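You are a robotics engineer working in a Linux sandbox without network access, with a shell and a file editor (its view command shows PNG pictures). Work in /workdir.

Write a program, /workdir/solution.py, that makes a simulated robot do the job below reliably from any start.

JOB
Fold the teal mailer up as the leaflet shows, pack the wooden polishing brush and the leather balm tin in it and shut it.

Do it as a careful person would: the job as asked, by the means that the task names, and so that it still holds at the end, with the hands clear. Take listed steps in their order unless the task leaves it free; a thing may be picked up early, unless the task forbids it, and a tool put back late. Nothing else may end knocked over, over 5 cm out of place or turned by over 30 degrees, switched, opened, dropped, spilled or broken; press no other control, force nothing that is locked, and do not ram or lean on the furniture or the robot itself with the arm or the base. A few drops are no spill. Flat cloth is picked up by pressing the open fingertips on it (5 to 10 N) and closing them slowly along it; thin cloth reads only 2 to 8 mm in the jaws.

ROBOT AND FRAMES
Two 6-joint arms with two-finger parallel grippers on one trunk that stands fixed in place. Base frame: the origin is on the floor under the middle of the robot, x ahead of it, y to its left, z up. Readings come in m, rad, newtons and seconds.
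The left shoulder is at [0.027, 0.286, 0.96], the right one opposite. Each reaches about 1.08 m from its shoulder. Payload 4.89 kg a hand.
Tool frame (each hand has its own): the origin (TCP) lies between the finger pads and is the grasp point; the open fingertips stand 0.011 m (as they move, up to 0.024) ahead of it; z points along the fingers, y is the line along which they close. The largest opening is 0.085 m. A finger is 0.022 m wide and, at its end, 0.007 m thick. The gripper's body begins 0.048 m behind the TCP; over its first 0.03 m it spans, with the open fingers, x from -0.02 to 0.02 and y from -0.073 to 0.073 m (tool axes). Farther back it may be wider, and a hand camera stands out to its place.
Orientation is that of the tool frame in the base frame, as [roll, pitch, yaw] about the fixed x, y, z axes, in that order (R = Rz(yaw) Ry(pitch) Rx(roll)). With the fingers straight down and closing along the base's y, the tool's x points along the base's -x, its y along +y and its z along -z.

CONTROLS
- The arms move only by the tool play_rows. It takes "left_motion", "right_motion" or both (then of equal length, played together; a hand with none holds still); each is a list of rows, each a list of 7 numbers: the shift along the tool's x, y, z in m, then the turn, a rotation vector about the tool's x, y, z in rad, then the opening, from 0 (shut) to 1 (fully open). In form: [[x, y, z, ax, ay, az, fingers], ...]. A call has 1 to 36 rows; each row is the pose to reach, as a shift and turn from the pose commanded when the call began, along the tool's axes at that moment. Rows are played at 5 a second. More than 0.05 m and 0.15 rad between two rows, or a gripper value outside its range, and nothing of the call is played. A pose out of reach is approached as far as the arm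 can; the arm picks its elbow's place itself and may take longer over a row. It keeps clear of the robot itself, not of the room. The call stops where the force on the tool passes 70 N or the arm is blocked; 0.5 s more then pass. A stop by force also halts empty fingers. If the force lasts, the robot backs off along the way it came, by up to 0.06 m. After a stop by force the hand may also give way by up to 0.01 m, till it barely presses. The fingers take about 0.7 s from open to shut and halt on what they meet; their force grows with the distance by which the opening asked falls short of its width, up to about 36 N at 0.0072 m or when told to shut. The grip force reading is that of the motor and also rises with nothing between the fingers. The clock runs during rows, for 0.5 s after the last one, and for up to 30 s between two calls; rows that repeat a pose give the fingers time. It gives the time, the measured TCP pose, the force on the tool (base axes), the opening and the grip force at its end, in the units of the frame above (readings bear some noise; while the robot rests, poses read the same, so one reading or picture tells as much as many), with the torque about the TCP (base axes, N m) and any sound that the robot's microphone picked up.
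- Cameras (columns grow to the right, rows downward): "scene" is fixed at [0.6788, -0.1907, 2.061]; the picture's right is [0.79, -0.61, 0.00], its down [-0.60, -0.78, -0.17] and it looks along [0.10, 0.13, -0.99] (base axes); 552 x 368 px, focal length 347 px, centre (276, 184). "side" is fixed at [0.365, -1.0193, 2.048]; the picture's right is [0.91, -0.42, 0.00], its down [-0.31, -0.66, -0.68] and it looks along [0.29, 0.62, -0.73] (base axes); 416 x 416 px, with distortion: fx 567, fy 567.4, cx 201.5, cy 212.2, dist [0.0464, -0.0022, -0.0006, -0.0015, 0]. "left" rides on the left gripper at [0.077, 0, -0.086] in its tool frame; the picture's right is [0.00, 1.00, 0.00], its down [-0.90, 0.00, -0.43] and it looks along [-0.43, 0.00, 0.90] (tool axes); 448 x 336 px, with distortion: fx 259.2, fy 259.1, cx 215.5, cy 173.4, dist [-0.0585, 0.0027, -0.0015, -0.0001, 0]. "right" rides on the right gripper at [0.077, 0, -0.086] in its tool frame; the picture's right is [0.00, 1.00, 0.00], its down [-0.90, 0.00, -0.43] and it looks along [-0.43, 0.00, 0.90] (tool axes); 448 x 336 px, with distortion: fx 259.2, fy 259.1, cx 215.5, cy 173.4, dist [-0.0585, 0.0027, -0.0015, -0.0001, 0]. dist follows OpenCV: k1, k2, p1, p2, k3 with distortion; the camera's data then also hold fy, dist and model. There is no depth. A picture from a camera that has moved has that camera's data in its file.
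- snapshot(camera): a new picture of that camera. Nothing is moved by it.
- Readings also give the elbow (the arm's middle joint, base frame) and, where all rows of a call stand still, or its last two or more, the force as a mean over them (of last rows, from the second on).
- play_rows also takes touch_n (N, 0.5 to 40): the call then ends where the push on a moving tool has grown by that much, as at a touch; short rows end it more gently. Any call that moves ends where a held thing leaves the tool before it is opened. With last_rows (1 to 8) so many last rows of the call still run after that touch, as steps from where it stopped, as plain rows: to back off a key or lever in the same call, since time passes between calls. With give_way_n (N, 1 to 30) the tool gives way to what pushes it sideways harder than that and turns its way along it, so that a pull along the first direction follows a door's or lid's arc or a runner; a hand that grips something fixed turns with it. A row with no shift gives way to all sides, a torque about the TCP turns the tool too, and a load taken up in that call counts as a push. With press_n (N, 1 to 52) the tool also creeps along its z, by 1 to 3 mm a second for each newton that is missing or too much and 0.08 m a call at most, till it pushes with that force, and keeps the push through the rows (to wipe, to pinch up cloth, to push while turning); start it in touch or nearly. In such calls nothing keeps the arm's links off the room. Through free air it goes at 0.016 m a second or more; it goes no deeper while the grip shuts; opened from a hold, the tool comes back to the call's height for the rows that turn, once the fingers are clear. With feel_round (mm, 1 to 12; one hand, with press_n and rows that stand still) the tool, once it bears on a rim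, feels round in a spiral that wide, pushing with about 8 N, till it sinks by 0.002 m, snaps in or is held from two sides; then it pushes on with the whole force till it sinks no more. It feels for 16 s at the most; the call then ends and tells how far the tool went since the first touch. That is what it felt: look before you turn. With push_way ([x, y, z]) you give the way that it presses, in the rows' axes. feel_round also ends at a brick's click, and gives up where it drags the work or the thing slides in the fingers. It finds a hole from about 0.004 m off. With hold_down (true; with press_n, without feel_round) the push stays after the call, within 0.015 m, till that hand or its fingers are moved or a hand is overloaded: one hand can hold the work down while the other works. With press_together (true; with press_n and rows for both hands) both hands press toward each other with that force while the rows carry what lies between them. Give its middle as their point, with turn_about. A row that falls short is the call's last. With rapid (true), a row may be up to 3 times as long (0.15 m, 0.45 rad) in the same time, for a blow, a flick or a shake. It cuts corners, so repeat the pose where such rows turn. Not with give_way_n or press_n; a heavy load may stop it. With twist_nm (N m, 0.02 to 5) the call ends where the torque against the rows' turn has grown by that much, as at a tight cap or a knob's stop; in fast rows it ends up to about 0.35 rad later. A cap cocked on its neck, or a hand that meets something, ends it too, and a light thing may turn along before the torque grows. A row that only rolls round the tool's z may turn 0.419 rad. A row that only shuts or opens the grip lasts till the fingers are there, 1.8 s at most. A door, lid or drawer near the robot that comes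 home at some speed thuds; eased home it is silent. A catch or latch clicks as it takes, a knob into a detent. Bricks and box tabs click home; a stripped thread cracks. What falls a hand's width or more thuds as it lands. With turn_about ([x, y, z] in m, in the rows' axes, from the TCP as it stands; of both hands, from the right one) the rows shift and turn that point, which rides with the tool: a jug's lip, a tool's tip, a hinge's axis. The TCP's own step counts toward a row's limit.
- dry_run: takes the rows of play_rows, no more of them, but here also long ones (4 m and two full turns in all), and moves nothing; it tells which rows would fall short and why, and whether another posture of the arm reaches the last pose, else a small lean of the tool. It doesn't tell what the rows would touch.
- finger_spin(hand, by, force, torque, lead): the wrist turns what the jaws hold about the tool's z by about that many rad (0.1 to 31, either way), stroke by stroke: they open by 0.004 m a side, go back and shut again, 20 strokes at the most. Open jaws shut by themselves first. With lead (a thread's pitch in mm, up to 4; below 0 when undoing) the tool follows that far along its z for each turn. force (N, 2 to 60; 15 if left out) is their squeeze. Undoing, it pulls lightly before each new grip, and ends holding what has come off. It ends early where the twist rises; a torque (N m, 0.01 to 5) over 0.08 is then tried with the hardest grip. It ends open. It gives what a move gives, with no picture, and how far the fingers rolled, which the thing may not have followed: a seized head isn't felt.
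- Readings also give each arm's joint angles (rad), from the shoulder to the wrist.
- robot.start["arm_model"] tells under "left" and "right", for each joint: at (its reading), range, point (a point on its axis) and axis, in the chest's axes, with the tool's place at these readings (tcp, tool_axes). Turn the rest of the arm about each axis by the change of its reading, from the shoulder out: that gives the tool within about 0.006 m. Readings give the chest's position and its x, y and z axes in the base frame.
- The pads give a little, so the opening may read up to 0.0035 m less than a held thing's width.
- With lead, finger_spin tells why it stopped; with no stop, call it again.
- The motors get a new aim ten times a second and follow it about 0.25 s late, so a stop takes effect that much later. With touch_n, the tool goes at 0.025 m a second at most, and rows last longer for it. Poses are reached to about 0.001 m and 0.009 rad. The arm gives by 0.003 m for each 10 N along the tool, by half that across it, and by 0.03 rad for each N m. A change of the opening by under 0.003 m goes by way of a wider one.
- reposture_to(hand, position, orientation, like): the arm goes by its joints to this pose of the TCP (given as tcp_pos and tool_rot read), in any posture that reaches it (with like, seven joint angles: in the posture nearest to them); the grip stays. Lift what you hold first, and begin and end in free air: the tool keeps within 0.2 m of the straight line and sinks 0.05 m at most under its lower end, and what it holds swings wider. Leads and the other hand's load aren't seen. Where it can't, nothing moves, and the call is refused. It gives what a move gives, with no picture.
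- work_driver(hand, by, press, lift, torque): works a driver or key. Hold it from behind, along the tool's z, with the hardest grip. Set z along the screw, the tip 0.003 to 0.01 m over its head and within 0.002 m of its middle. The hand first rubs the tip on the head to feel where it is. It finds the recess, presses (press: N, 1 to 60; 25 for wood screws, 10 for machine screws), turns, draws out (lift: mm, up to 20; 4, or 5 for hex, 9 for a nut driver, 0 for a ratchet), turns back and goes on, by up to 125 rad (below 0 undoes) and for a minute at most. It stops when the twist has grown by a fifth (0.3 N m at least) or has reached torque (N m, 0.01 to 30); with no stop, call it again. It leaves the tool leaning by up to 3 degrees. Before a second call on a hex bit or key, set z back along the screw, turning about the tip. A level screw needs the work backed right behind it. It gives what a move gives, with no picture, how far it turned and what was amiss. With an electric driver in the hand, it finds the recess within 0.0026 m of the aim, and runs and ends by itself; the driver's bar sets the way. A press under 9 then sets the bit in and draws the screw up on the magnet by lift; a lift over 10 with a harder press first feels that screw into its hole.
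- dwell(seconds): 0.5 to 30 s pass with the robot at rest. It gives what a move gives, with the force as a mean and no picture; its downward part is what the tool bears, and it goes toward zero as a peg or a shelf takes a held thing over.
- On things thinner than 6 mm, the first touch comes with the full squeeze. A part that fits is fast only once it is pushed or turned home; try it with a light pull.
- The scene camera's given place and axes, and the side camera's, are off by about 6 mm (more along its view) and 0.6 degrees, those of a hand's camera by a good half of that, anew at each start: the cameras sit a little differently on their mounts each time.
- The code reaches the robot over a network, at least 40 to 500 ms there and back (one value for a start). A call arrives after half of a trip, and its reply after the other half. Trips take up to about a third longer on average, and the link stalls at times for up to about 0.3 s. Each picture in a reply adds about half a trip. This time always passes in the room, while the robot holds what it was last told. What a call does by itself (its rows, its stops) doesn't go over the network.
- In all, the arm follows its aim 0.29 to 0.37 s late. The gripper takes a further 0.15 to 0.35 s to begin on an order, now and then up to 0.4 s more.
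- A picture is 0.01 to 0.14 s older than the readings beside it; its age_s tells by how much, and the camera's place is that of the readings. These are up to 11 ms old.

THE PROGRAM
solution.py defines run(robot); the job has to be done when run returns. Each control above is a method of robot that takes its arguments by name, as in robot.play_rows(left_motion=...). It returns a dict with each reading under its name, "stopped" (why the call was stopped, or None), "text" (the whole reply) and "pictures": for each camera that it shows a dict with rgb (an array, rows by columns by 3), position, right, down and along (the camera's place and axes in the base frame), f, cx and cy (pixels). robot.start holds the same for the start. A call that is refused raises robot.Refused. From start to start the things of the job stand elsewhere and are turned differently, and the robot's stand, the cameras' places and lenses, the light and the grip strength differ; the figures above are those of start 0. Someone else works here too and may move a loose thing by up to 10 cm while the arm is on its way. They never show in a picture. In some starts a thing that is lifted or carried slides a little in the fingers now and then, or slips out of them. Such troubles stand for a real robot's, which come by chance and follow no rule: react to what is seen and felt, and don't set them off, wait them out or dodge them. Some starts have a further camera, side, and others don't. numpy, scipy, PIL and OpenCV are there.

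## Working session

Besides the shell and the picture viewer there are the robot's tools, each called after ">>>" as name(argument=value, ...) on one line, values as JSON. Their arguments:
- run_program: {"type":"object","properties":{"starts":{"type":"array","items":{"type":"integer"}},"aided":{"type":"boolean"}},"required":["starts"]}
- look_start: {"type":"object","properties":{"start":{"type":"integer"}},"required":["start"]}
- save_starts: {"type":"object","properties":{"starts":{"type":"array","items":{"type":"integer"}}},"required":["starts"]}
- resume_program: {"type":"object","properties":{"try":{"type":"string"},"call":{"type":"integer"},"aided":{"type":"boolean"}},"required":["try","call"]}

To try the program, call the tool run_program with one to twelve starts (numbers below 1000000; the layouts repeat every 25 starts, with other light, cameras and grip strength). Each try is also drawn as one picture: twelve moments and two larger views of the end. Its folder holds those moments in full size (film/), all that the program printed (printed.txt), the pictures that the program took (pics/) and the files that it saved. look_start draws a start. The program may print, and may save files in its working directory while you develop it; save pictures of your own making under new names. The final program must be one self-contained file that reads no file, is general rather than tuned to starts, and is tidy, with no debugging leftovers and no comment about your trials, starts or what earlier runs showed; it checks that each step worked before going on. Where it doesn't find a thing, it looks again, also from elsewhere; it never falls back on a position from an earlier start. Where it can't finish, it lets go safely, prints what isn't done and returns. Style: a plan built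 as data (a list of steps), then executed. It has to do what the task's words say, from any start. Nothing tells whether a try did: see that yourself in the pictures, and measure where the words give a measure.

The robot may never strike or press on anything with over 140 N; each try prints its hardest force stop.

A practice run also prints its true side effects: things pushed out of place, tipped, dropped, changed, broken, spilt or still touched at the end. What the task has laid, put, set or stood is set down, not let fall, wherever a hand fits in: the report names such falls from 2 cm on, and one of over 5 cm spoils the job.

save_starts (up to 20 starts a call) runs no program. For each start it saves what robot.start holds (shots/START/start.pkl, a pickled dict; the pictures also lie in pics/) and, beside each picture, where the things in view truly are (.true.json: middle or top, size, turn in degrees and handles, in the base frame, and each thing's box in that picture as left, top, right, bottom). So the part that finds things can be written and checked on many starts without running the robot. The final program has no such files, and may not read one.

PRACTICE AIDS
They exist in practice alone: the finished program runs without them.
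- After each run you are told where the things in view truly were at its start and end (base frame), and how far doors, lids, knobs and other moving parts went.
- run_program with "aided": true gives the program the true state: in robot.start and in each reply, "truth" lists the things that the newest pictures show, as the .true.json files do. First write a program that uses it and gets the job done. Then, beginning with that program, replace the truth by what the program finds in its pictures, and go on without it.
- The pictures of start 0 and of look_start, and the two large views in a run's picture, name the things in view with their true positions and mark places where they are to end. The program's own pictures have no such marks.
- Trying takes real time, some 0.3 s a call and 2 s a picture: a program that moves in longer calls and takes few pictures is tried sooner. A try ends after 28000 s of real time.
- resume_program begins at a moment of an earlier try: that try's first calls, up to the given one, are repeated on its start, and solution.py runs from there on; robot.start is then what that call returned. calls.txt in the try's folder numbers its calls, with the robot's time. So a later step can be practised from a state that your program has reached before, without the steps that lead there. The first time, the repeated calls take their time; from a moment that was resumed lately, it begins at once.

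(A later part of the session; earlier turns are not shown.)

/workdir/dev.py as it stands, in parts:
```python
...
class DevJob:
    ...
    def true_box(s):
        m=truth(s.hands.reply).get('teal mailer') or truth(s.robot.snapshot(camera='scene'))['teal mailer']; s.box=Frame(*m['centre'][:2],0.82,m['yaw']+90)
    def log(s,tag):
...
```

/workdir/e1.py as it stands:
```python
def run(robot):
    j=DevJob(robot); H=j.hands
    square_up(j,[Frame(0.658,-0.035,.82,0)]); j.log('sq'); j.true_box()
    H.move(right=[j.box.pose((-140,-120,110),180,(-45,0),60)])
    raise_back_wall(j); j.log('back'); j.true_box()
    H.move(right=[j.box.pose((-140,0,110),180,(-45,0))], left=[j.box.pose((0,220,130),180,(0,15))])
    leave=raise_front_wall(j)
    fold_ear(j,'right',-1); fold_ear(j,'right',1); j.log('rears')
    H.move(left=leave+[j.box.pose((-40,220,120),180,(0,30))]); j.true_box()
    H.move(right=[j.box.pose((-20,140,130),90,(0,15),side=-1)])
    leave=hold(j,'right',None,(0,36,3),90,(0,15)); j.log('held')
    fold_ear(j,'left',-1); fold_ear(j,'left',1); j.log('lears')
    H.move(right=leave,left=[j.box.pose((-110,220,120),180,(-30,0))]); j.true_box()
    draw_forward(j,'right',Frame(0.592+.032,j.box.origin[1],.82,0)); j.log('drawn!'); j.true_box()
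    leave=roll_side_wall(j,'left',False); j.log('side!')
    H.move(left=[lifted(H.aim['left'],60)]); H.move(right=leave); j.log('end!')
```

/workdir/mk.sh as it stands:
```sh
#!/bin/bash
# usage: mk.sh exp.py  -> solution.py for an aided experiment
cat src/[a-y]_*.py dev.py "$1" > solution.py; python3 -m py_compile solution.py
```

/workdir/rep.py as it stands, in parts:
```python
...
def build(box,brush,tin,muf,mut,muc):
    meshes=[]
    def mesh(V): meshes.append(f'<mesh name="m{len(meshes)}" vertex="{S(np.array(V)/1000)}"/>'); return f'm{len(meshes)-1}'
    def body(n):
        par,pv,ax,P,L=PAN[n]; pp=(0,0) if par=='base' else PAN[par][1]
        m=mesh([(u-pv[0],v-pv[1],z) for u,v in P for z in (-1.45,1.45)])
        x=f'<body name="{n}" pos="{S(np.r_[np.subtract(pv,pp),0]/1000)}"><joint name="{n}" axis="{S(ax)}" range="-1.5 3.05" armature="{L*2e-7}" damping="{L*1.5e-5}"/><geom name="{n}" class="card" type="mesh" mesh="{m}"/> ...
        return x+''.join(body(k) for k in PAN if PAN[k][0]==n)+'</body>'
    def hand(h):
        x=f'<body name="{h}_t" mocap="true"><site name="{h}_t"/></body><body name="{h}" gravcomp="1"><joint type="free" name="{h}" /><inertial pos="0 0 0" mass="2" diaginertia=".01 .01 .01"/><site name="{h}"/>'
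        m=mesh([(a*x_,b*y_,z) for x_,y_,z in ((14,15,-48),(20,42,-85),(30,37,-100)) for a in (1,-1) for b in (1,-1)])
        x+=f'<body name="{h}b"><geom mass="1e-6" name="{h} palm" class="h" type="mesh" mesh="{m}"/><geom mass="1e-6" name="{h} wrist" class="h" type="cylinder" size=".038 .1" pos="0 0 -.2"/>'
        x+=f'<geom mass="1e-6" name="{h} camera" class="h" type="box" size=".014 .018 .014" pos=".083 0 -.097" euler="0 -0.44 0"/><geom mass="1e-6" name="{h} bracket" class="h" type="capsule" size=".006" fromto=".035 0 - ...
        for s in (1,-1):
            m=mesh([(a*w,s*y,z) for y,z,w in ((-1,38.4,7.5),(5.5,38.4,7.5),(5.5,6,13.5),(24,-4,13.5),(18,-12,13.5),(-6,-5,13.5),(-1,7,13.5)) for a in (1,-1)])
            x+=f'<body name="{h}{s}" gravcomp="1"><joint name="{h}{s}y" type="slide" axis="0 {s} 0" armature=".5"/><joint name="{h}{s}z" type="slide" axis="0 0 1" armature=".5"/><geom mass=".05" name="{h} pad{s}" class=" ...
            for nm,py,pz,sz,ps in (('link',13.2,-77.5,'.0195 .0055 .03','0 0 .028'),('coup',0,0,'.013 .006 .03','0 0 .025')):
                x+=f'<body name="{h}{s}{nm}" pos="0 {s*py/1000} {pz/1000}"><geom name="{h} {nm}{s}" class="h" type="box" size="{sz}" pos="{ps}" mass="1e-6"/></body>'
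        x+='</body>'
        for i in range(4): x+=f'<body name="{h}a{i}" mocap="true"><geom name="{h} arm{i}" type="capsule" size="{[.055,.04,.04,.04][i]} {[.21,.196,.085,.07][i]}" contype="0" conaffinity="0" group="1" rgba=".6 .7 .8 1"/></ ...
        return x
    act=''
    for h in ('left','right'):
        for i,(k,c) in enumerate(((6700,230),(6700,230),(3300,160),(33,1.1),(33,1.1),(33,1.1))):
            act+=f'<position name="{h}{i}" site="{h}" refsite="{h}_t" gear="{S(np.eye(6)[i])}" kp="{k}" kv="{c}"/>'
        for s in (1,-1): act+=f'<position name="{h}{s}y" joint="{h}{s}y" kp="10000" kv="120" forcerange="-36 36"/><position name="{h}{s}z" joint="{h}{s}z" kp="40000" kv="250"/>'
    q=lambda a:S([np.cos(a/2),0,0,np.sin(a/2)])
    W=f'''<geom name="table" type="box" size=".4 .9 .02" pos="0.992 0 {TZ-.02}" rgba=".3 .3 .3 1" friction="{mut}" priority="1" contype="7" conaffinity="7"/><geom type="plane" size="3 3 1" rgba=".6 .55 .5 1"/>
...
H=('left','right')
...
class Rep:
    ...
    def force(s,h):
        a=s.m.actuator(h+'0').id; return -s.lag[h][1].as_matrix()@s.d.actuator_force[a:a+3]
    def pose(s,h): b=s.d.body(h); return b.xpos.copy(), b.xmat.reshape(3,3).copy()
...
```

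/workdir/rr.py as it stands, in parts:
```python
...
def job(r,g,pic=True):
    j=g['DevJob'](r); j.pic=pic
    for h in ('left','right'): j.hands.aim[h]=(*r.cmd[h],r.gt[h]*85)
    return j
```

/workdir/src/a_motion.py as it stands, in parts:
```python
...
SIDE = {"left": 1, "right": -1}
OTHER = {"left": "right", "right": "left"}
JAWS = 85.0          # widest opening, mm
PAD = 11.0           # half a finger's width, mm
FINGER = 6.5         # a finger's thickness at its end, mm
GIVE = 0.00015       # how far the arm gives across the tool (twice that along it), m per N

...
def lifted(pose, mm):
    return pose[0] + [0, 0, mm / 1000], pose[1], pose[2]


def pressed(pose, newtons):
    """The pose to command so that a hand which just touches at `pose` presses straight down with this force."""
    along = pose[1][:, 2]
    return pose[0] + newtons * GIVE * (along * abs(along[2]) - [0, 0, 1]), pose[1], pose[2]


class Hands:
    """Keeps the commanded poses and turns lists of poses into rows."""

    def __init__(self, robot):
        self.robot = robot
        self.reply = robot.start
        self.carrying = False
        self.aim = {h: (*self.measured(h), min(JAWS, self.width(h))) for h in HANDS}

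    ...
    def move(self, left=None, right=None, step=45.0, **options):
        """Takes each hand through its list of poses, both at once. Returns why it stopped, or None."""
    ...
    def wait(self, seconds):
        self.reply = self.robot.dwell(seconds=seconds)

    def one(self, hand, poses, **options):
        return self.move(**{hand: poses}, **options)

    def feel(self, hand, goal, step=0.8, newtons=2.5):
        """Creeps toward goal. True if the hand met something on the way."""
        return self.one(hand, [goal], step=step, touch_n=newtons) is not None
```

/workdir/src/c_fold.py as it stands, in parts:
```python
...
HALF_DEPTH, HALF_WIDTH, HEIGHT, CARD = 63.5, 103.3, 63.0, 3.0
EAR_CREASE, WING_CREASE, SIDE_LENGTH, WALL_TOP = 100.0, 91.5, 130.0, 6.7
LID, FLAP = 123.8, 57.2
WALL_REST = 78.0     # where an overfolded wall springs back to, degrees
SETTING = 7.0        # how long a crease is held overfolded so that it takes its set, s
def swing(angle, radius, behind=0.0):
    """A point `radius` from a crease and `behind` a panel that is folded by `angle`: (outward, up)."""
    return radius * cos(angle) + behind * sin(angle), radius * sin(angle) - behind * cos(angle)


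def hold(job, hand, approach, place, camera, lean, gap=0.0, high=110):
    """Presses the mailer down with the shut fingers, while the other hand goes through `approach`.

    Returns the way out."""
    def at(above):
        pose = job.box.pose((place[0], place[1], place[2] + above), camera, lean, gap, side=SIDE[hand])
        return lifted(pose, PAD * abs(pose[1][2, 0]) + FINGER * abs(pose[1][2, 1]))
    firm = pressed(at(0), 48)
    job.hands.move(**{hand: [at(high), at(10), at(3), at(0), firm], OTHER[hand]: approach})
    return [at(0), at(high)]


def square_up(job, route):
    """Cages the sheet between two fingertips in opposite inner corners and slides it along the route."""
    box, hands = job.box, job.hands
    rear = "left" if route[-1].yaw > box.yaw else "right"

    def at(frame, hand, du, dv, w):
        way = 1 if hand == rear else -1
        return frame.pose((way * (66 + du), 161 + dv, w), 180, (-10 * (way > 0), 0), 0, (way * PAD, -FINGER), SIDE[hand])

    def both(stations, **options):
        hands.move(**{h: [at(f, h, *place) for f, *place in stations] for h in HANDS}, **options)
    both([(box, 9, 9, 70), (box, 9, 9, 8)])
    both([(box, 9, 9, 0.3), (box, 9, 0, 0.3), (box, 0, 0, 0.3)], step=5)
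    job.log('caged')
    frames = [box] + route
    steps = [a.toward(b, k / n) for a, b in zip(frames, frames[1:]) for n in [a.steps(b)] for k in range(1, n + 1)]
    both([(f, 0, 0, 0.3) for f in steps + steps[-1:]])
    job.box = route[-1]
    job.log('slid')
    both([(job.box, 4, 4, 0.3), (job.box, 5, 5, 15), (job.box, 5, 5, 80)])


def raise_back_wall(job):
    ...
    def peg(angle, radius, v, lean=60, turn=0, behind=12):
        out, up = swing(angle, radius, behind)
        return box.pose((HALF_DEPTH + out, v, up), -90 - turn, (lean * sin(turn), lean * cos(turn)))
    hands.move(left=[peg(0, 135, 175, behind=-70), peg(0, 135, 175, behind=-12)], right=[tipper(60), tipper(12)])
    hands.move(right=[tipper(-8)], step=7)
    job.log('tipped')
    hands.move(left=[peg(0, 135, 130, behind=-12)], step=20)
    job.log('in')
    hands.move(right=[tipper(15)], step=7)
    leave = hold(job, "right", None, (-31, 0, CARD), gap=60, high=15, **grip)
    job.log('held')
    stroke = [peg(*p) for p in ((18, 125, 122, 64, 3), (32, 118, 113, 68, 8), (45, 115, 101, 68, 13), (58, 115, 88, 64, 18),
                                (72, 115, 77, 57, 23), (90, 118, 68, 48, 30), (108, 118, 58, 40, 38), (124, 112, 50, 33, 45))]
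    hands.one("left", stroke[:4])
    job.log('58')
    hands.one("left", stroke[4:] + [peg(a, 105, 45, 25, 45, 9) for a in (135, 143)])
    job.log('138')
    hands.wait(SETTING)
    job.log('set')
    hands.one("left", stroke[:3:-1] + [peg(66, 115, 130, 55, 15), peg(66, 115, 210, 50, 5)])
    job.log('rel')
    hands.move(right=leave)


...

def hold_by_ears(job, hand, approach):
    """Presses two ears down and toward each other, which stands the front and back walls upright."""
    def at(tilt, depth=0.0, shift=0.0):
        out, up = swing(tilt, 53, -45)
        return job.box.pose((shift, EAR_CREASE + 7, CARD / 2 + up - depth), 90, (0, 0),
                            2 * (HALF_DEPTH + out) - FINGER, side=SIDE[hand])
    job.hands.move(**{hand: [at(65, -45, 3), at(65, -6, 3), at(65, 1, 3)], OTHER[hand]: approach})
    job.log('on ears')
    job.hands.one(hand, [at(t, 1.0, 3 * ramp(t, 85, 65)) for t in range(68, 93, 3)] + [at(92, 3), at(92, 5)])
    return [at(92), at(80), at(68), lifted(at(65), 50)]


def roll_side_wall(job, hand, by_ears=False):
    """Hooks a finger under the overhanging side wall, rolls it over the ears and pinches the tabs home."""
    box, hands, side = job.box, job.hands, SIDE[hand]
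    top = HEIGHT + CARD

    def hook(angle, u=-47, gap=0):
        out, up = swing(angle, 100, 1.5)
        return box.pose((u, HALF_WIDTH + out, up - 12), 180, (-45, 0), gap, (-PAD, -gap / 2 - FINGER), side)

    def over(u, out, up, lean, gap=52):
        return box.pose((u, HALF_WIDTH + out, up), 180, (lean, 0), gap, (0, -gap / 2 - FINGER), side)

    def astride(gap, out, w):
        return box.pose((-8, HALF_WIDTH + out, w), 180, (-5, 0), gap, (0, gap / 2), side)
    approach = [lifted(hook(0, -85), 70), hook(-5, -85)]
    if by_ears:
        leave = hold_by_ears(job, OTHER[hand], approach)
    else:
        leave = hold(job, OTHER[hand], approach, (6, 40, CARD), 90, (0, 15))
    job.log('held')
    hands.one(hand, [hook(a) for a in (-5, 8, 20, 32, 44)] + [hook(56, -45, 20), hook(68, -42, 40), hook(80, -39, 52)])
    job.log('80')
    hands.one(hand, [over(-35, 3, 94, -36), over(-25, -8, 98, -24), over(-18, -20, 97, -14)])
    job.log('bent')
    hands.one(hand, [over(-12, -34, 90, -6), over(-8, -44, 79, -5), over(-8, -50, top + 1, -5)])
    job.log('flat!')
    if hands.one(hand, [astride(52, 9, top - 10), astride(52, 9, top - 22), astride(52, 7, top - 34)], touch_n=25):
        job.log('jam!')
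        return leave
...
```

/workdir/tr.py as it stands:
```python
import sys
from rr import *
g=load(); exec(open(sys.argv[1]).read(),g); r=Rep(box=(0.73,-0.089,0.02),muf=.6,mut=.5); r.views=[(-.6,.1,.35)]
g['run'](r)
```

>>> run_program(starts=[0,9], aided=true)

```text
start 0: the program ran to its end; ended at 176 s after 61 calls; force stops 0; side effects: none; picture: runs/018_start0/film.png
truly, at the start (base frame, m): teal mailer middle [0.723, -0.018, 0.821], turned -75.0 degrees; wooden polishing brush middle [0.771, -0.364, 0.834], turned -119.0 degrees; teal mailer inside top [0.726, -0.017, 0.823], turned -75.0 degrees; leather balm tin middle [0.752, 0.274, 0.832], turned -93.0 degrees; teal mailer left front ear middle [0.599, 0.083, 0.821], turned to -0.0 degrees (shut 90.0, open 0.0); teal mailer left inner wall middle [0.671, 0.179, 0.821], turned to 0.0 degrees (shut 90.0, open 0.0); teal mailer left wall top middle [0.68, 0.146, 0.821], turned to 0.0 degrees (shut 90.0, open 0.0); teal mailer left outer wall middle [0.688, 0.113, 0.821], turned to 0.0 degrees (shut 90.0, open 0.0); teal mailer front wall middle [0.63, -0.042, 0.821], turned to 0.0 degrees (shut 90.0, open 0.0); teal mailer left back ear middle [0.781, 0.13, 0.821], turned to 0.0 degrees (shut 90.0, open 0.0); teal mailer back wall middle [0.815, 0.006, 0.821], turned to -0.0 degrees (shut 90.0, open 0.0); yellow polishing cloth middle [0.741, -0.625, 0.842]; teal mailer left lid wing middle [0.878, 0.142, 0.821], turned to 0.0 degrees (shut 90.0, open 0.0)
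truly, at the end (base frame, m): teal mailer middle [0.63, -0.045, 0.821], turned -93.0 degrees; wooden polishing brush middle [0.759, -0.328, 0.834], turned -119.0 degrees; teal mailer inside top [0.634, -0.045, 0.823], turned -93.0 degrees; leather balm tin middle [0.752, 0.274, 0.832], turned -93.0 degrees; teal mailer left inner wall middle [0.636, 0.08, 0.903], turned to 54.9 degrees (shut 90.0, open 0.0); teal mailer lid middle [0.733, -0.05, 0.941], turned to 0.1 degrees (shut 90.0, open 0.0); teal mailer right lid wing middle [0.728, -0.165, 0.942], turned to 0.0 degrees (shut 90.0, open 0.0); teal mailer right back ear middle [0.672, -0.152, 0.859], turned to 79.3 degrees (shut 90.0, open 0.0); teal mailer right front ear middle [0.58, -0.146, 0.859], turned to 83.2 degrees (shut 90.0, open 0.0); teal mailer left lid wing middle [0.736, 0.066, 0.943], turned to 7.2 degrees (shut 90.0, open 0.0); teal mailer left wall top middle [0.637, 0.098, 0.875], turned to 19.5 degrees (shut 90.0, open 0.0); teal mailer tuck flap middle [0.76, -0.051, 1.027], turned to -0.0 degrees (shut 90.0, open 0.0); teal mailer back wall middle [0.704, -0.048, 0.852], turned to 72.1 degrees (shut 90.0, open 0.0); teal mailer left front ear middle [0.589, 0.062, 0.859], turned to 80.6 degrees (shut 90.0, open 0.0); teal mailer front wall middle [0.557, -0.041, 0.851], turned to 72.2 degrees (shut 90.0, open 0.0); teal mailer left back ear middle [0.682, 0.058, 0.859], turned to 80.3 degrees (shut 90.0, open 0.0)
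truly, parts that move: teal mailer left front ear turns from 90 (shut) to 0 (open) degrees: -0 at the start, -0.5 to 153.8 on the way, 80.6 at the end; teal mailer left inner wall turns from 90 (shut) to 0 (open) degrees: 0 at the start, 0 to 92.6 on the way, 54.9 at the end; teal mailer left wall top turns from 90 (shut) to 0 (open) degrees: 0 at the start, 0 to 40.2 on the way, 19.5 at the end; teal mailer left outer wall turns from 90 (shut) to 0 (open) degrees: 0 at the start, 0 to 95.9 on the way, 55.5 at the end; teal mailer front wall turns from 90 (shut) to 0 (open) degrees: 0 at the start, -4.7 to 134.4 on the way, 72.2 at the end; teal mailer left back ear turns from 90 (shut) to 0 (open) degrees: 0 at the start, -9.3 to 152.4 on the way, 80.3 at the end; teal mailer back wall turns from 90 (shut) to 0 (open) degrees: -0 at the start, -1 to 139.3 on the way, 72.1 at the end; teal mailer left lid wing turns from 90 (shut) to 0 (open) degrees: 0 at the start, 0 to 17.3 on the way, 7.2 at the end
e=80 L [1, 0, 0] R [-7, -6, 30] r[1, -2, 13] w 0 0 
rel t=103 ([1, 1, 1], 0, 0) F=73 B=73 lfe=81 rfe=84 rbe=80 lw=7 L [0, 1, 0] R [-7, -6, 28] r[1, -2, 13] w 0 0 
ear t=108 ([1, 1, 1], 0, 0) F=73 B=76 lfe=81 rfe=84 lbe=152 rbe=80 lw=7 L [0, 0, 0] R [-7, -6, 29] r[1, -2, 13] w 0 0 
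rel t=111 ([1, 1, 1], 0, 0) F=73 B=74 lfe=81 rfe=84 lbe=80 rbe=80 lw=7 L [0, 1, 0] R [-7, -5, 28] l[1, 2, 0] r[1, -2, 13] w 0 0 
lears t=111 ([1, 1, 1], 0, 0) F=73 B=74 lfe=81 rfe=84 lbe=80 rbe=80 lw=7 L [0, 1, 0] R [-7, -5, 28] l[1, 2, 0] r[1, -2, 13] w 0 0 
drawn! t=123 ([1, 3, 1], 0, 0) F=73 B=72 lfe=80 rfe=83 lbe=80 rbe=80 lw=7 L [0, 0, 0] R [0, 1, 0] w 0 70 
held t=130 ([0, 0, 1], 0, 0) F=73 B=72 lfe=80 rfe=83 rbe=80 L [1, 1, 0] R [-8, -5, 30] r[1, -1, 13] w 0 0 
80 t=133 ([5, 1, 1], -3, 0) F=73 B=72 lfe=88 rfe=83 lbe=87 rbe=80 lo=84 lt=4 li=3 L [0, 0, 0] R [-1, -1, 28] r[4, 0, 13] w 52 0 
bent t=136 ([5, 1, 1], -3, 0) F=73 B=72 lfe=109 rfe=83 lbe=108 rbe=80 lo=96 lt=14 li=12 lw=7 L [0, 2, 1] R [-1, -2, 28] r[4, 0, 13] w 52 0 
flat! t=138 ([5, 1, 1], -3, 0) F=72 B=71 lfe=106 rfe=83 lbe=108 rbe=80 lo=95 lt=40 li=39 lw=7 L [-1, -1, 6] R [0, -1, 29] l[0, -1, 2] r[4, 0, 13] w 54 0 
down! t=143 ([5, 1, 1], -3, 0) F=72 B=70 lfe=91 rfe=83 lbe=91 rbe=79 lo=90 lt=18 li=91 lw=7 L [0, 2, 10] R [0, -1, 27] l[1, 0, 3] r[4, 0, 13] w 58 0 
pinch 42 t=146 ([5, 1, 1], -3, 0) F=72 B=71 lfe=94 rfe=83 lbe=94 rbe=79 lo=92 lt=17 li=91 lw=7 L [0, 7, 15] R [0, -2, 28] l[1, 2, 5] r[4, 0, 13] w 51 0 
pinch 33 t=148 ([5, 1, 1], -3, 0) F=72 B=71 lfe=92 rfe=83 lbe=92 rbe=79 lo=90 lt=19 li=90 L [-1, 5, 11] R [0, -2, 28] l[1, 2, 3] r[4, 0, 13] w 46 0 
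pinch 24 t=150 ([5, 1, 1], -3, 0) F=72 B=71 lfe=89 rfe=83 lbe=89 rbe=79 lo=89 lt=20 li=91 L [2, 2, 11] R [0, -2, 28] l[1, 0, 4] r[4, 0, 13] w 45 0 
pinch 14 t=154 ([5, 2, 2], -3, 0) F=72 B=72 lfe=89 rfe=83 lbe=89 rbe=79 lo=89 lt=20 li=92 L [-1, -7, 12] R [0, 1, 2] l[1, -3, 5] r[3, 0, 14] w 42 0 
shut t=160 ([5, 2, 2], -3, 0) F=72 B=72 lfe=89 rfe=83 lbe=89 rbe=79 lo=89 lt=20 li=93 L [-2, -6, 13] R [0, 1, 2] l[1, -2, 5] r[3, 0, 14] w 42 0 
rel t=169 ([5, -2, 1], -3, 0) F=72 B=72 lfe=81 rfe=83 lbe=80 rbe=79 lo=56 lt=20 li=56 lw=7 L [0, 0, 1] R [0, 0, -1] l[-2, 0, 0] r[3, 0, 15] w 37 0 
side! t=169 ([5, -2, 1], -3, 0) F=72 B=72 lfe=81 rfe=83 lbe=80 rbe=79 lo=56 lt=20 li=56 lw=7 L [0, 0, 1] R [0, 0, -1] l[-2, 0, 0] r[3, 0, 15] w 37 0 
end! t=174 ([5, -2, 1], -3, 0) F=72 B=72 lfe=81 rfe=83 lbe=80 rbe=79 lt=20 li=55 lw=7 L [0, 0, -1] R [0, 0, 1] r[2, 0, 8] w 37 0

start 9: the program ran to its end; ended at 148 s after 64 calls; force stops 0; side effects: none; picture: runs/018_start9/film.png
truly, at the start (base frame, m): teal mailer middle [0.73, -0.089, 0.821], turned -89.0 degrees; wooden polishing brush middle [0.785, -0.373, 0.834], turned -78.0 degrees; teal mailer inside top [0.734, -0.089, 0.823], turned -89.0 degrees; leather balm tin middle [0.757, 0.315, 0.832], turned -65.0 degrees; teal mailer right front ear middle [0.638, -0.22, 0.821], turned to -0.0 degrees (shut 90.0, open 0.0); teal mailer front wall middle [0.635, -0.091, 0.821], turned to 0.0 degrees (shut 90.0, open 0.0); teal mailer left inner wall middle [0.726, 0.115, 0.821], turned to 0.0 degrees (shut 90.0, open 0.0); teal mailer left front ear middle [0.633, 0.037, 0.821], turned to -0.0 degrees (shut 90.0, open 0.0); teal mailer left wall top middle [0.726, 0.081, 0.821], turned to 0.0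 degrees (shut 90.0, open 0.0); teal mailer right wall top middle [0.733, -0.259, 0.821], turned to 0.0 degrees (shut 90.0, open 0.0); teal mailer right outer wall middle [0.733, -0.224, 0.821], turned to 0.0 degrees (shut 90.0, open 0.0); teal mailer right inner wall middle [0.734, -0.293, 0.821], turned to 0.0 degrees (shut 90.0, open 0.0); teal mailer left outer wall middle [0.727, 0.046, 0.821], turned to 0.0 degrees (shut 90.0, open 0.0); teal mailer left back ear middle [0.821, 0.041, 0.821], turned to 0.0 degrees (shut 90.0, open 0.0); teal mailer right back ear middle [0.827, -0.216, 0.821], turned to 0.0 degrees (shut 90.0, open 0.0); teal mailer back wall middle [0.825, -0.087, 0.821], turned to -0.0 degrees (shut 90.0, open 0.0)
truly, at the end (base frame, m): teal mailer middle [0.624, -0.056, 0.822], turned -95.0 degrees; wooden polishing brush middle [0.785, -0.373, 0.834], turned -78.0 degrees; teal mailer inside top [0.628, -0.056, 0.823], turned -95.0 degrees; leather balm tin middle [0.757, 0.315, 0.832], turned -65.0 degrees; teal mailer left inner wall middle [0.635, 0.074, 0.911], turned to 3.3 degrees (shut 90.0, open 0.0); teal mailer left wall top middle [0.636, 0.082, 0.877], turned to 43.7 degrees (shut 90.0, open 0.0); teal mailer left front ear middle [0.586, 0.05, 0.859], turned to 85.0 degrees (shut 90.0, open 0.0); teal mailer left outer wall middle [0.634, 0.065, 0.848], turned to 55.8 degrees (shut 90.0, open 0.0); teal mailer right front ear middle [0.567, -0.156, 0.859], turned to 79.9 degrees (shut 90.0, open 0.0); teal mailer front wall middle [0.55, -0.049, 0.851], turned to 71.4 degrees (shut 90.0, open 0.0); teal mailer right outer wall middle [0.611, -0.19, 0.822], turned to -0.0 degrees (shut 90.0, open 0.0); teal mailer back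 wall middle [0.719, -0.064, 0.822], turned to -0.0 degrees (shut 90.0, open 0.0); teal mailer left back ear middle [0.729, 0.064, 0.822], turned to 0.2 degrees (shut 90.0, open 0.0); teal mailer right back ear middle [0.706, -0.192, 0.822], turned to 1.2 degrees (shut 90.0, open 0.0); teal mailer right wall top middle [0.608, -0.225, 0.822], turned to 0.3 degrees (shut 90.0, open 0.0); teal mailer right inner wall middle [0.605, -0.259, 0.822], turned to -0.0 degrees (shut 90.0, open 0.0)
truly, parts that move: teal mailer right front ear turns from 90 (shut) to 0 (open) degrees: -0 at the start, -2.2 to 155.8 on the way, 79.9 at the end; teal mailer front wall turns from 90 (shut) to 0 (open) degrees: 0 at the start, -2.8 to 135.5 on the way, 71.4 at the end; teal mailer left inner wall turns from 90 (shut) to 0 (open) degrees: 0 at the start, 0 to 12.5 on the way, 3.3 at the end; teal mailer left front ear turns from 90 (shut) to 0 (open) degrees: -0 at the start, -2.2 to 157.5 on the way, 85 at the end; teal mailer left wall top turns from 90 (shut) to 0 (open) degrees: 0 at the start, 0 to 75.6 on the way, 43.7 at the end; teal mailer right wall top turns from 90 (shut) to 0 (open) degrees: 0 at the start, 0 to 0.3 on the way, 0.3 at the end; teal mailer right outer wall turns from 90 (shut) to 0 (open) degrees: 0 at the start, 0 to 0.3 on the way, -0 at the end; teal mailer right inner wall turns from 90 (shut) to 0 (open) degrees: 0 at the start, 0 to 0 on the way, -0 at the end
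l[3, -36, 10] w 0 0 
rel t=70 ([1, -1, 1], 0, 0) F=75 rfe=81 L [-4, 7, 38] R [0, 0, 0] l[3, -36, 10] w 0 0 
rears t=70 ([1, -1, 1], 0, 0) F=75 rfe=81 L [-4, 7, 38] R [0, 0, 0] l[3, -36, 10] w 0 0 
held t=80 ([0, 0, 1], 0, 0) F=75 rfe=81 L [0, 0, 0] R [-7, -3, 27] l[4, -18, -11] r[0, -1, 13] w 0 0 
ear t=84 ([0, 0, 1], 0, 0) F=76 lfe=158 rfe=81 L [1, 0, 0] R [-6, -2, 27] l[1, -13, -4] r[1, -1, 13] w 0 0 
rel t=86 ([0, 0, 1], 0, 0) F=76 lfe=85 rfe=81 L [0, 0, 0] R [-6, -4, 27] l[2, -7, -4] r[1, -1, 13] w 0 0 
ear t=91 ([1, 0, 1], 0, 0) F=76 lfe=85 rfe=81 L [0, -1, -1] R [-6, -3, 27] l[0, -4, -1] r[1, -1, 13] w 0 0 
rel t=93 ([1, 0, 1], 0, 0) F=76 lfe=85 rfe=81 L [0, 0, 0] R [-6, -4, 27] l[1, -2, -1] r[1, -1, 13] w 0 0 
lears t=93 ([1, 0, 1], 0, 0) F=76 lfe=85 rfe=81 L [0, 0, 0] R [-6, -4, 27] l[1, -2, -1] r[1, -1, 13] w 0 0 
drawn! t=104 ([-3, 5, 2], -6, 0) F=75 lfe=85 rfe=80 L [0, 0, -1] R [0, 0, 0] w 0 70 
held t=109 ([0, 0, 1], 0, 0) F=75 lfe=85 rfe=80 L [0, 0, 0] R [-8, -7, 30] r[0, -2, 13] w 0 0 
80 t=111 ([4, 1, 1], -1, 0) F=75 lfe=88 rfe=80 lo=84 lt=4 li=3 L [0, 1, -1] R [-2, -4, 30] r[2, -1, 13] w 51 0 
bent t=113 ([6, 2, 1], -3, 0) F=74 lfe=125 rfe=80 lo=98 lt=12 li=10 L [-2, 2, 1] R [0, -1, 29] r[3, 0, 13] w 51 0 
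flat! t=115 ([6, 2, 1], -3, 0) F=69 lfe=146 rfe=80 lo=104 lt=58 li=12 L [-1, 0, 2] R [0, -2, 29] r[3, 0, 13] w 53 0 
down! t=118 ([6, 3, 1], -3, 0) F=59 lfe=128 rfe=80 lo=93 lt=72 li=12 L [2, -2, 6] R [0, -2, 28] l[2, -2, 3] r[3, 0, 13] w 62 0 
pinch 42 t=124 ([5, 6, 2], -3, 0) F=63 lfe=138 rfe=80 lo=98 lt=73 li=10 L [2, -3, 7] R [0, 0, 0] l[2, -1, 3] r[3, 0, 14] w 62 0 
pinch 33 t=125 ([4, 10, 1], -3, 0) F=64 lfe=140 rfe=80 lo=99 lt=74 li=10 L [0, -3, 8] R [0, 0, 0] l[1, -1, 3] r[3, 0, 14] w 63 0 
pinch 24 t=127 ([3, 16, 1], -3, 0) F=66 lfe=142 rfe=80 lo=99 lt=74 li=10 L [0, -2, 7] R [0, 0, 0] l[1, -1, 3] r[3, 0, 14] w 64 0 
pinch 14 t=128 ([3, 21, 1], -3, 0) F=66 lfe=143 rfe=80 lo=99 lt=75 li=10 L [-1, -2, 6] R [0, 0, 1] l[1, -1, 3] r[3, 0, 14] w 64 0 
shut t=134 ([3, 21, 1], -3, 0) F=66 lfe=143 rfe=80 lo=99 lt=76 li=10 L [0, -2, 6] R [0, 0, 0] l[1, 0, 3] r[3, 0, 14] w 63 0 
rel t=143 ([3, -1, 1], 0, 0) F=71 lfe=93 rfe=80 lo=88 lt=53 li=6 L [1, 0, 2] R [1, 0, 0] l[0, 1, -13] r[4, 0, 14] w 22 0 
side! t=143 ([3, -1, 2], 0, 0) F=71 lfe=94 rfe=80 lo=88 lt=53 li=6 L [1, 0, 2] R [1, 0, 0] l[0, 1, -13] r[4, 0, 14] w 22 0 
end! t=147 ([3, -4, 2], 1, 0) F=71 lfe=85 rfe=80 lo=56 lt=44 li=3 L [0, 0, 0] R [-1, 0, 0] l[0, 0, -8] r[1, 0, 9] w 22 0
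```

```bash
cd /workdir; head -14 runs/018_start0/printed.txt | cut -c1-200;  head -14 runs/018_start9/printed.txt | cut -c1-200
```

```text
caged t=7 ([0, 0, 1], 0, 0)  L [-1, 0, 2] R [0, -1, 0] w 0 0 
slid t=10 ([3, -1, 2], -1, 0)  L [0, 0, 0] R [1, 0, 3] w 0 0 
sq t=12 ([3, -1, 2], -1, 0)  L [-1, -2, 1] R [0, 1, 1] l[-1, -2, 1] w 0 0 
tipped t=21 ([-2, 1, 13], 1, 10) F=-5 L [0, -1, 0] R [2, 0, 2] w 0 61 
in t=23 ([-2, 1, 13], 1, 10) F=-5 L [1, 0, 0] R [0, 0, 2] w 0 61 
held t=28 ([1, 1, 1], 0, 0) B=8 Lid=4 lw=11 L [0, 0, -1] R [0, 0, 17] r[0, 0, 8] w 0 61 
58 t=31 ([3, -5, 2], -4, 1) B=57 Lid=4 lw=17 L [2, 4, -2] R [0, -3, 18] l[1, 2, 1] r[1, -1, 8] w 0 61 
138 t=34 ([4, -10, 1], -7, 0) B=138 Lid=11 lbe=-6 lw=7 L [4, 1, 3] R [0, -5, 17] l[1, 2, 2] r[1, -1, 8] w 0 61 
set t=42 ([4, -10, 1], -7, 0) B=139 Lid=9 lbe=-9 lw=7 L [3, 1, 3] R [0, -4, 17] l[0, 2, 2] r[0, -1, 8] w 0 61 
rel t=45 ([4, -10, 1], -7, 0) B=80 lw=7 L [-1, 0, -1] R [0, -5, 17] r[0, -1, 8] w 0 61 
back t=48 ([3, -10, 1], -8, 0) B=79 lw=7 L [0, -1, 0] R [0, 1, 0] w 0 60 
held t=55 ([0, 0, 1], 0, 0) B=79 lw=7 L [-6, 7, 22] R [0, 0, 1] l[1, 3, 11] w 0 0 
136 t=59 ([2, -1, 1], 1, 0) F=134 B=78 lw=7 L [-1, 2, 20] R [-3, -1, 4] l[3, 2, 11] r[-1, 1, 4] w 0 0 
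set t=67 ([2, -1, 1], 1, 0) F=134 B=78 lw=7 L [-1, 2, 20] R [-3, -1, 4] l[3, 2, 11] r[0, 1, 4] w 0 0 
caged t=5 ([0, 0, 1], 0, 0)  L [0, 0, 0] R [0, -1, 0] w 0 0 
slid t=8 ([39, -17, 2], -11, 0)  L [0, 0, -1] R [2, -1, 4] r[-1, -1, 2] w 0 0 
sq t=9 ([39, -18, 2], -11, 0)  L [0, 0, 0] R [0, 0, 0] r[0, -1, 2] w 0 0 
tipped t=16 ([0, 0, 3], 0, 1) F=-3 L [0, 0, 0] R [2, -1, 24] r[0, 0, 9] w 0 62 
in t=18 ([-1, -2, 3], -1, 1) F=-3 lw=-3 L [1, 4, 1] R [-1, -2, 24] l[0, 3, 0] r[-1, 0, 9] w 0 63 
held t=23 ([-1, -3, 1], -2, 0)  L [0, 1, 1] R [-4, 1, 17] r[-3, 1, 8] w 0 62 
58 t=24 ([-1, -3, 1], -2, 0)  L [0, 0, 0] R [-2, 0, 16] l[27, 14, -34] r[-3, 1, 8] w 0 62  left hand out of reach, approached as far as the arm can: row 2 (row 2: joint 3 at its end (1 is at the shoul
138 t=26 ([-1, -3, 1], -2, 0)  L [0, 0, 0] R [-3, 0, 16] l[107, 24, -17] r[-3, 1, 8] w 0 62  left hand out of reach, approached as far as the arm can: row 2 (row 2: joint 3 at its end (1 is at the sho
set t=33 ([-1, -3, 1], -2, 0)  L [0, 0, 0] R [-3, 0, 17] l[107, 24, -17] r[-3, 1, 8] w 0 62 
rel t=34 ([-1, -3, 1], -2, 0)  L [1, 1, 0] R [-2, 0, 17] l[8, -65, -28] r[-3, 1, 8] w 0 62  left hand out of reach, approached as far as the arm can: row 1 (row 1: joint 3 at its end (1 is at the shou
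back t=37 ([-1, -3, 2], -2, 0)  L [1, 0, 0] R [1, 0, 1] l[9, -65, -29] w 0 60 
held t=44 ([0, 0, 1], 0, 0)  L [-6, 10, 40] R [0, 0, 0] l[2, -35, 10] w 0 0 
136 t=47 ([1, -1, 1], 0, 0) F=135 L [-6, 9, 37] R [-6, 3, 5] l[3, -35, 10] r[-1, 1, 5] w 0 0 
set t=54 ([1, -1, 1], 0, 0) F=136 lfe=-2 rfe=-2 L [-5, 8, 38] R [-6, 2, 5] l[3, -35, 10] r[-1, 0, 5] w 0 0 
```

```bash
cd /workdir && python3 - <<'E'
s=open('rep.py').read()
s=s.replace('range="-1.5 3.05"','''range="-1.5 {1.61 if 'inner' in n or 'top' in n else 3.05}"''')
s=s.replace("((6700,230),(6700,230),(3300,160)","((3000,160),(3000,160),(2200,130)")
open('rep.py','w').write(s)
s=open('src/a_motion.py').read()
i=s.index('def pressed'); k=s.index('class Hands')
s=s[:i]+s[k:]
s=s.replace("GIVE = 0.00015       # how far the arm gives across the tool (twice that along it), m per N","STIFFNESS = 2.2      # how hard a fingertip pushes for each mm that it is held back, N")
s=s.replace('''    def feel(self''','''    def bear(self, hand, newtons):
        """Shifts the aim of a hand that rests on something till it presses straight down with this force."""
        for _ in range(3):
            excess = self.force(hand) - [0, 0, newtons]
            if np.linalg.norm(excess) < 0.15 * newtons + 1:
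                return
            p, R, gap = self.aim[hand]
            shift = np.clip(excess / STIFFNESS * [0.7, 0.7, 1], -8, 8) / 1000
            self.one(hand, [(p + shift, R, gap)] * 3)

    def feel(self''')
open('src/a_motion.py','w').write(s)

s=open('src/c_fold.py').read()
s=s.replace('''    firm = pressed(at(0), 48)
    job.hands.move(**{hand: [at(high), at(10), at(3), at(0), firm], OTHER[hand]: approach})
''','''    job.hands.move(**{hand: [at(high), at(10), at(3), at(-3), at(-9)], OTHER[hand]: approach})
    job.hands.bear(hand, 32)
''')
s=s.replace("both([(box, 9, 9, 0.3), (box, 9, 0, 0.3), (box, 0, 0, 0.3)], step=5)","both([(box, 9, 9, -2), (box, 9, 0, -2), (box, 0, 0, -2)], step=5)").replace("both([(f, 0, 0, 0.3) for f","both([(f, 0, 0, -2) for f").replace("both([(job.box, 4, 4, 0.3),","both([(job.box, 4, 4, 0),")
s=s.replace("""(45, 115, 101, 68, 13), (58, 115, 88, 64, 18),
                                (72, 115, 77, 57, 23), (90, 118, 68, 48, 30), (108, 118, 58, 40, 38), (124, 112, 50, 33, 45))]""","""(45, 115, 103, 68, 13), (58, 115, 93, 64, 18),
                                (72, 115, 84, 57, 23), (90, 118, 78, 48, 30), (108, 118, 74, 40, 38), (124, 112, 72, 33, 45))]""").replace("peg(a, 105, 45, 25, 45, 9)","peg(a, 105, 72, 25, 45, 9)")
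s=s.replace("WALL_REST = 78.0","WALL_REST = 75.0")
i=s.index('def hold_by_ears')
s=s[:i]+'''def hold_by_ears(job, hand, approach):
    """Presses two ears down and toward each other, which stands the front and back walls upright."""
    def at(tilt, depth=0.0):
        out, up = swing(tilt, 57, -39)
        return job.box.pose((0, EAR_CREASE + 6, CARD / 2 + up - depth), 90, (0, 0),
                            min(JAWS, 2 * (HALF_DEPTH + out) - FINGER), side=SIDE[hand])
    job.hands.move(**{hand: [at(71, -50), at(71, -8)], OTHER[hand]: approach})
    job.hands.one(hand, [at(71, -2), at(71, 2)] + [at(t, 3) for t in (73, 76, 79, 82, 85, 88, 91, 91, 91)])
    job.log('on ears')
    job.hands.bear(hand, 10)
    return [at(91), at(80, -4), at(71, -8), at(71, -60)]


class SideWall:
    """Finger paths for one side wall."""

    def __init__(self, job, hand):
        self.job, self.hand, self.side = job, hand, SIDE[hand]

    def hook(self, angle, u=-47, gap=0):
        out, up = swing(angle, 100, 1.5)
        return self.job.box.pose((u, HALF_WIDTH + out, up - 12), 180, (-45, 0), gap, (-PAD, -gap / 2 - FINGER), self.side)

    def over(self, u, out, up, lean=-5, gap=52):
        return self.job.box.pose((u, HALF_WIDTH + out, up), 180, (lean, 0), gap, (0, -gap / 2 - FINGER), self.side)

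    def astride(self, gap, out, w):
        return self.job.box.pose((-8, HALF_WIDTH + out, w), 180, (-5, 0), gap, (0, gap / 2), self.side)

    def flatten(self):
        return [self.over(-12, -34, 90, -6), self.over(-8, -44, 80), self.over(-8, -49, HEIGHT + 7)]


def raise_side_wall(job, hand):
    """Hooks a finger under the overhanging side wall, swings it up and creases its inner half over."""
    wall = SideWall(job, hand)
    leave = hold(job, OTHER[hand], [lifted(wall.hook(0, -85), 70), wall.hook(-5, -85)], (6, 40, CARD), 90, (0, 15))
    job.log('held')
    job.hands.one(hand, [wall.hook(a) for a in (-5, 8, 20, 32, 44)] + [wall.hook(56, -45, 20), wall.hook(68, -42, 40), wall.hook(80, -39, 52)]
                  + [wall.over(-35, 3, 94, -36), wall.over(-25, -8, 98, -24), wall.over(-18, -20, 97, -14)] + wall.flatten())
    job.log('flat')
    return leave


def tuck_side_wall(job, hand):
    """Rolls the inner wall down over the ears and pinches its tabs home."""
    wall, hands, top = SideWall(job, hand), job.hands, HEIGHT + CARD
    if hands.one(hand, [wall.astride(52, 9, top - 10), wall.astride(52, 9, top - 22), wall.astride(52, 7, top - 32)], touch_n=15):
        job.log('jam!')
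        return
    job.log('down')
    hands.one(hand, [wall.astride(g, 3, w) for g, w in ((46, 31), (40, 28), (34, 26), (28, 24), (22, 23), (16, 22), (12, 22), (12, 21))])
    job.log('pinch')
    p, R, _ = hands.aim[hand]
    hands.one(hand, [(p, R, 0)])
    job.log('shut')
    hands.one(hand, [(p, R, 24), lifted((p, R, 24), 80)])
    job.log('rel')


def first_side(job, hand):
    wall, hands = SideWall(job, hand), job.hands
    leave = raise_side_wall(job, hand)
    hands.wait(3)
    hands.one(hand, [wall.over(-8, -34, 90), wall.over(-8, -8, 98), wall.over(-8, 25, 95), wall.over(-8, 55, 92)])
    hands.one(OTHER[hand], leave)
    job.log('creased'); job.true_box()
    leave = hold_by_ears(job, OTHER[hand], [wall.over(-8, 55, 92)])
    job.log('held')
    hands.one(hand, [wall.over(-8, 25, 93), wall.over(-8, 0, 95), wall.over(-8, -20, 95)] + wall.flatten())
    job.log('flat')
    tuck_side_wall(job, hand)
    hands.one(OTHER[hand], leave)
    job.log('first!')


def second_side(job, hand):
    leave = raise_side_wall(job, hand)
    tuck_side_wall(job, hand)
    job.hands.one(OTHER[hand], leave)
    job.log('second!')
'''
open('src/c_fold.py','w').write(s)
s=open('e1.py').read()
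s=s[:s.index("    leave=roll_side_wall")]+'''    first_side(j,'left'); j.true_box()
    H.move(left=[lifted(H.aim['left'],30),j.box.pose((-20,140,130),90,(0,15))],right=[j.box.pose((-110,220,120),180,(-30,0),side=-1)])
    second_side(j,'right')
'''
open('e1.py','w').write(s)
E
./mk.sh e1.py; (time python3 tr.py e1.py) 2>&1 | cut -c1-240 | sed -n '1,4p;11,16p;49,100p'; sed -n 34,46p runs/018_start0/calls.txt
```

```text
caged t=5 ([0, 0, 1], 0, 0)  L [-3, 0, 4] R [3, 0, 4] l[-1, 0, 2] r[1, 0, 2] w -0 -0 
   contacts left pad>table:6, right pad>table:11 | gap 232 
slid t=7 ([4, -1, 2], -1, 0)  L [2, -1, 4] R [3, -2, 4] l[1, 0, 2] r[1, -1, 2] w -0 -0 
   contacts left pad>table:18, right pad>table:20, right pad>right outer wall:2, right pad>right back ear:3, left pad>left front ear:2 | gap 232 
held t=21 ([-1, 0, 2], 0, 0) B=8 Lid=4 lw=10 L [0, 1, -1] R [1, 0, 33] r[-1, 0, 12] w -0 60 
   contacts right pad>front wall:2, left foll>left lid wing:2, right pad>base:34 | gap 242 
58 t=23 ([-1, 0, 1], 0, 0) B=54 Lid=8 lw=23 L [2, 2, 0] R [1, 0, 33] r[-1, 0, 12] w -0 60 
   contacts right pad>base:34, left foll>left lid wing:3, left pad>left lid wing:5 | gap 198 
138 t=25 ([-1, 0, 1], 0, 0) B=137 Lid=9 lw=12 L [1, 0, 1] R [0, 0, 33] r[-2, 0, 12] w -0 60 
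   contacts right pad>base:34, left foll>left lid wing:4, left pad>left lid wing:1, left pad>lid:5, left coup>left lid wing:1, left foll>lid:2 | gap 65 
rel t=88 ([0, 0, 1], 0, 0) F=80 B=78 lfe=81 rfe=82 lbe=79 rbe=78 lw=12 L [0, 0, 0] R [0, 0, 32] r[0, -1, 14] w 0 0 
   contacts right pad>base:32, left pad>left back ear:1, left foll>left back ear:0 | gap 75 
lears t=88 ([0, 0, 1], 0, 0) F=80 B=78 lfe=81 rfe=82 lbe=79 rbe=78 lw=12 L [0, 0, 0] R [0, 0, 32] r[0, -1, 14] w 0 0 
   contacts  | gap 9000 
drawn! t=98 ([0, 0, 1], 0, 0) F=80 B=78 lfe=81 rfe=82 lbe=79 rbe=78 lw=12 L [0, 0, 0] R [0, 0, 0] w 0 70 
   contacts right pad>base:30, right pad>front wall:2 | gap 102 
held t=103 ([0, 0, 1], 0, 0) F=80 B=78 lfe=81 rfe=82 lbe=79 rbe=78 lw=12 L [0, 0, 0] R [0, 1, 32] r[0, -1, 14] w 0 0 
   contacts right pad>base:32 | gap 108 
flat t=107 ([1, 0, 1], 0, 0) F=79 B=79 lfe=101 rfe=82 lbe=102 rbe=78 lo=92 lt=63 li=22 lw=12 L [0, 1, 3] R [1, 0, 32] r[0, -1, 14] w 52 0 
   contacts right pad>base:32, left pad>left inner wall:3, left foll>left inner wall:5, left coup>left inner wall:4 | gap 57 
creased t=113 ([1, 0, 1], 0, 0) F=80 B=78 lfe=81 rfe=82 lbe=79 rbe=78 lo=52 lt=35 li=12 lw=12 L [0, 0, 0] R [0, 0, 0] w 52 0 
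   contacts right pad>base:32, left pad>left inner wall:3, left foll>left inner wall:1 | gap 57 
on ears t=117 ([0, 0, 1], 0, 0) F=92 B=92 Lid=-6 lfe=89 rfe=82 lbe=88 rbe=79 lo=51 lt=35 li=12 lw=6 L [0, 0, 0] R [0, 0, 8] r[0, 0, 4] w 52 40 
   contacts right pad>right front ear:4, right pad>right back ear:5, right coup>right lid wing:1 | gap 161 
held t=117 ([0, 0, 1], 0, 0) F=92 B=92 Lid=-6 lfe=89 rfe=82 lbe=88 rbe=79 lo=51 lt=35 li=12 lw=6 L [0, 0, 0] R [0, 0, 8] r[0, 0, 4] w 52 40 
   contacts  | gap 9000 
flat t=119 ([0, 0, 1], 0, 0) F=92 B=90 Lid=-4 lfe=89 rfe=82 lbe=89 rbe=80 lo=83 lt=70 li=25 lw=9 L [0, 0, 2] R [0, 0, 9] r[0, 0, 4] w 52 40 
   contacts right pad>right front ear:3, right coup>right lid wing:1, right pad>right back ear:8, left foll>left inner wall:1, left pad>left inner wall:2 | gap 91 
down t=121 ([0, 0, 1], 0, 0) F=91 B=90 Lid=-3 lfe=89 rfe=82 lbe=89 rbe=79 lo=87 lt=87 li=43 lw=12 L [0, -1, 3] R [-1, 0, 9] r[0, 0, 4] w 52 40 
   contacts right pad>right front ear:5, right coup>right lid wing:1, right pad>right back ear:6, left pad>left inner wall:3 | gap 92 
pinch t=123 ([0, 0, 1], 0, 0) F=91 B=89 Lid=-2 lfe=89 rfe=82 lbe=89 rbe=79 lo=89 lt=93 li=84 lw=12 L [0, -3, 1] R [-1, 0, 9] r[0, 0, 4] w 12 40 
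   contacts right pad>right front ear:6, right coup>right lid wing:0, right pad>right back ear:4, left pad>left inner wall:3, left pad>left outer wall:4 | gap 97 
shut t=124 ([0, 0, 1], 0, 0) F=91 B=89 Lid=-2 lfe=89 rfe=81 lbe=89 rbe=78 lo=89 lt=93 li=88 lw=12 L [0, 0, 1] R [-1, 0, 9] r[0, 0, 4] w 9 40  click
   contacts right pad>right front ear:6, right pad>right back ear:4, left pad>left inner wall:38, left pad>left outer wall:40 | gap 115 
rel t=125 ([0, 0, 1], 0, 0) F=91 B=89 lfe=89 rfe=81 lbe=89 rbe=78 lo=89 lt=92 li=87 lw=12 L [0, 0, 0] R [-1, 0, 9] r[0, 0, 4] w 24 40 
   contacts right pad>right front ear:6, right pad>right back ear:4, left pad>left outer wall:39, left pad>left inner wall:40 | gap 97 
first! t=127 ([1, 0, 1], 0, 0) F=88 B=85 lfe=89 rfe=82 lbe=89 rbe=78 lo=89 lt=92 li=87 lw=12 L [0, 0, 0] R [0, 0, 0] w 24 84 
   contacts right pad>right front ear:6, right pad>right back ear:3 | gap 97 
held t=134 ([0, 0, 1], 0, 0) F=86 B=85 lfe=89 rfe=82 lbe=89 rbe=78 lo=89 lt=91 li=88 lw=12 L [0, -1, 32] R [0, 0, 0] l[0, 1, 14] w -0 0 
   contacts left pad>base:32 | gap 113 
flat t=138 ([1, 0, 1], 0, 0) F=85 B=85 lfe=89 rfe=90 lbe=89 rbe=90 lo=89 ro=91 lt=91 rt=67 li=88 ri=20 lw=12 L [1, 0, 32] R [0, -1, 2] l[0, 1, 14] w 0 52 
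   contacts left pad>base:32, right pad>right inner wall:3, right foll>right inner wall:5 | gap 57 
down t=140 ([1, 0, 1], 0, 0) F=85 B=85 lfe=89 rfe=90 lbe=89 rbe=90 lo=89 ro=90 lt=91 rt=93 li=88 ri=36 lw=12 L [0, 0, 32] R [0, 1, 3] l[0, 1, 14] w 0 52 
   contacts left pad>base:31, right pad>right inner wall:3 | gap 54 
pinch t=142 ([1, 0, 1], 0, 0) F=85 B=85 lfe=89 rfe=89 lbe=89 rbe=89 lo=89 ro=89 lt=91 rt=93 li=88 ri=84 lw=12 L [0, 0, 32] R [0, 3, 1] l[0, 1, 14] w 0 12 
   contacts left pad>base:32, right pad>right inner wall:3, right pad>right outer wall:4 | gap 54 
shut t=143 ([1, 0, 1], 0, 0) F=85 B=85 lfe=89 rfe=89 lbe=89 rbe=89 lo=89 ro=89 lt=91 rt=93 li=88 ri=88 lw=12 L [0, 0, 32] R [0, 0, 1] l[0, 1, 14] w 0 8  click
   contacts left pad>base:32, right pad>right inner wall:43, right pad>right outer wall:43 | gap 71 
rel t=145 ([1, 0, 1], 0, 0) F=85 B=85 lfe=89 rfe=89 lbe=89 rbe=89 lo=89 ro=89 lt=91 rt=92 li=88 ri=87 lw=12 L [0, 0, 32] R [0, 0, 0] l[0, 1, 14] w 0 24 
   contacts left pad>base:32, right pad>right outer wall:43, right pad>right inner wall:42 | gap 69 
second! t=146 ([1, 0, 1], 0, 0) F=85 B=85 lfe=89 rfe=89 lbe=89 rbe=89 lo=89 ro=89 lt=91 rt=92 li=88 ri=87 lw=12 L [0, 0, 0] R [0, 0, 0] w 0 24 
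   contacts left pad>base:31 | gap 67 

real	1m15.766s
user	1m15.154s
sys	0m0.179s
34 118.0 s play_rows
35 121.4 s play_rows
36 123.3 s play_rows
37 124.1 s snapshot
38 124.9 s snapshot
39 129.7 s play_rows
40 133.2 s play_rows
41 135.7 s play_rows
42 137.5 s play_rows
43 138.1 s snapshot
44 139.0 s snapshot
45 142.6 s play_rows
46 143.1 s snapshot
```

```bash
cd /workdir && cat > e2.py <<'E'
def run(robot):
    j=DevJob(robot); H=j.hands
    first_side(j,'left'); j.true_box()
    H.move(left=[lifted(H.aim['left'],30),j.box.pose((-20,140,130),90,(0,15))],right=[j.box.pose((-110,220,120),180,(-30,0),side=-1)])
    second_side(j,'right')
E
./mk.sh e2.py
```

```text
(no output)
```

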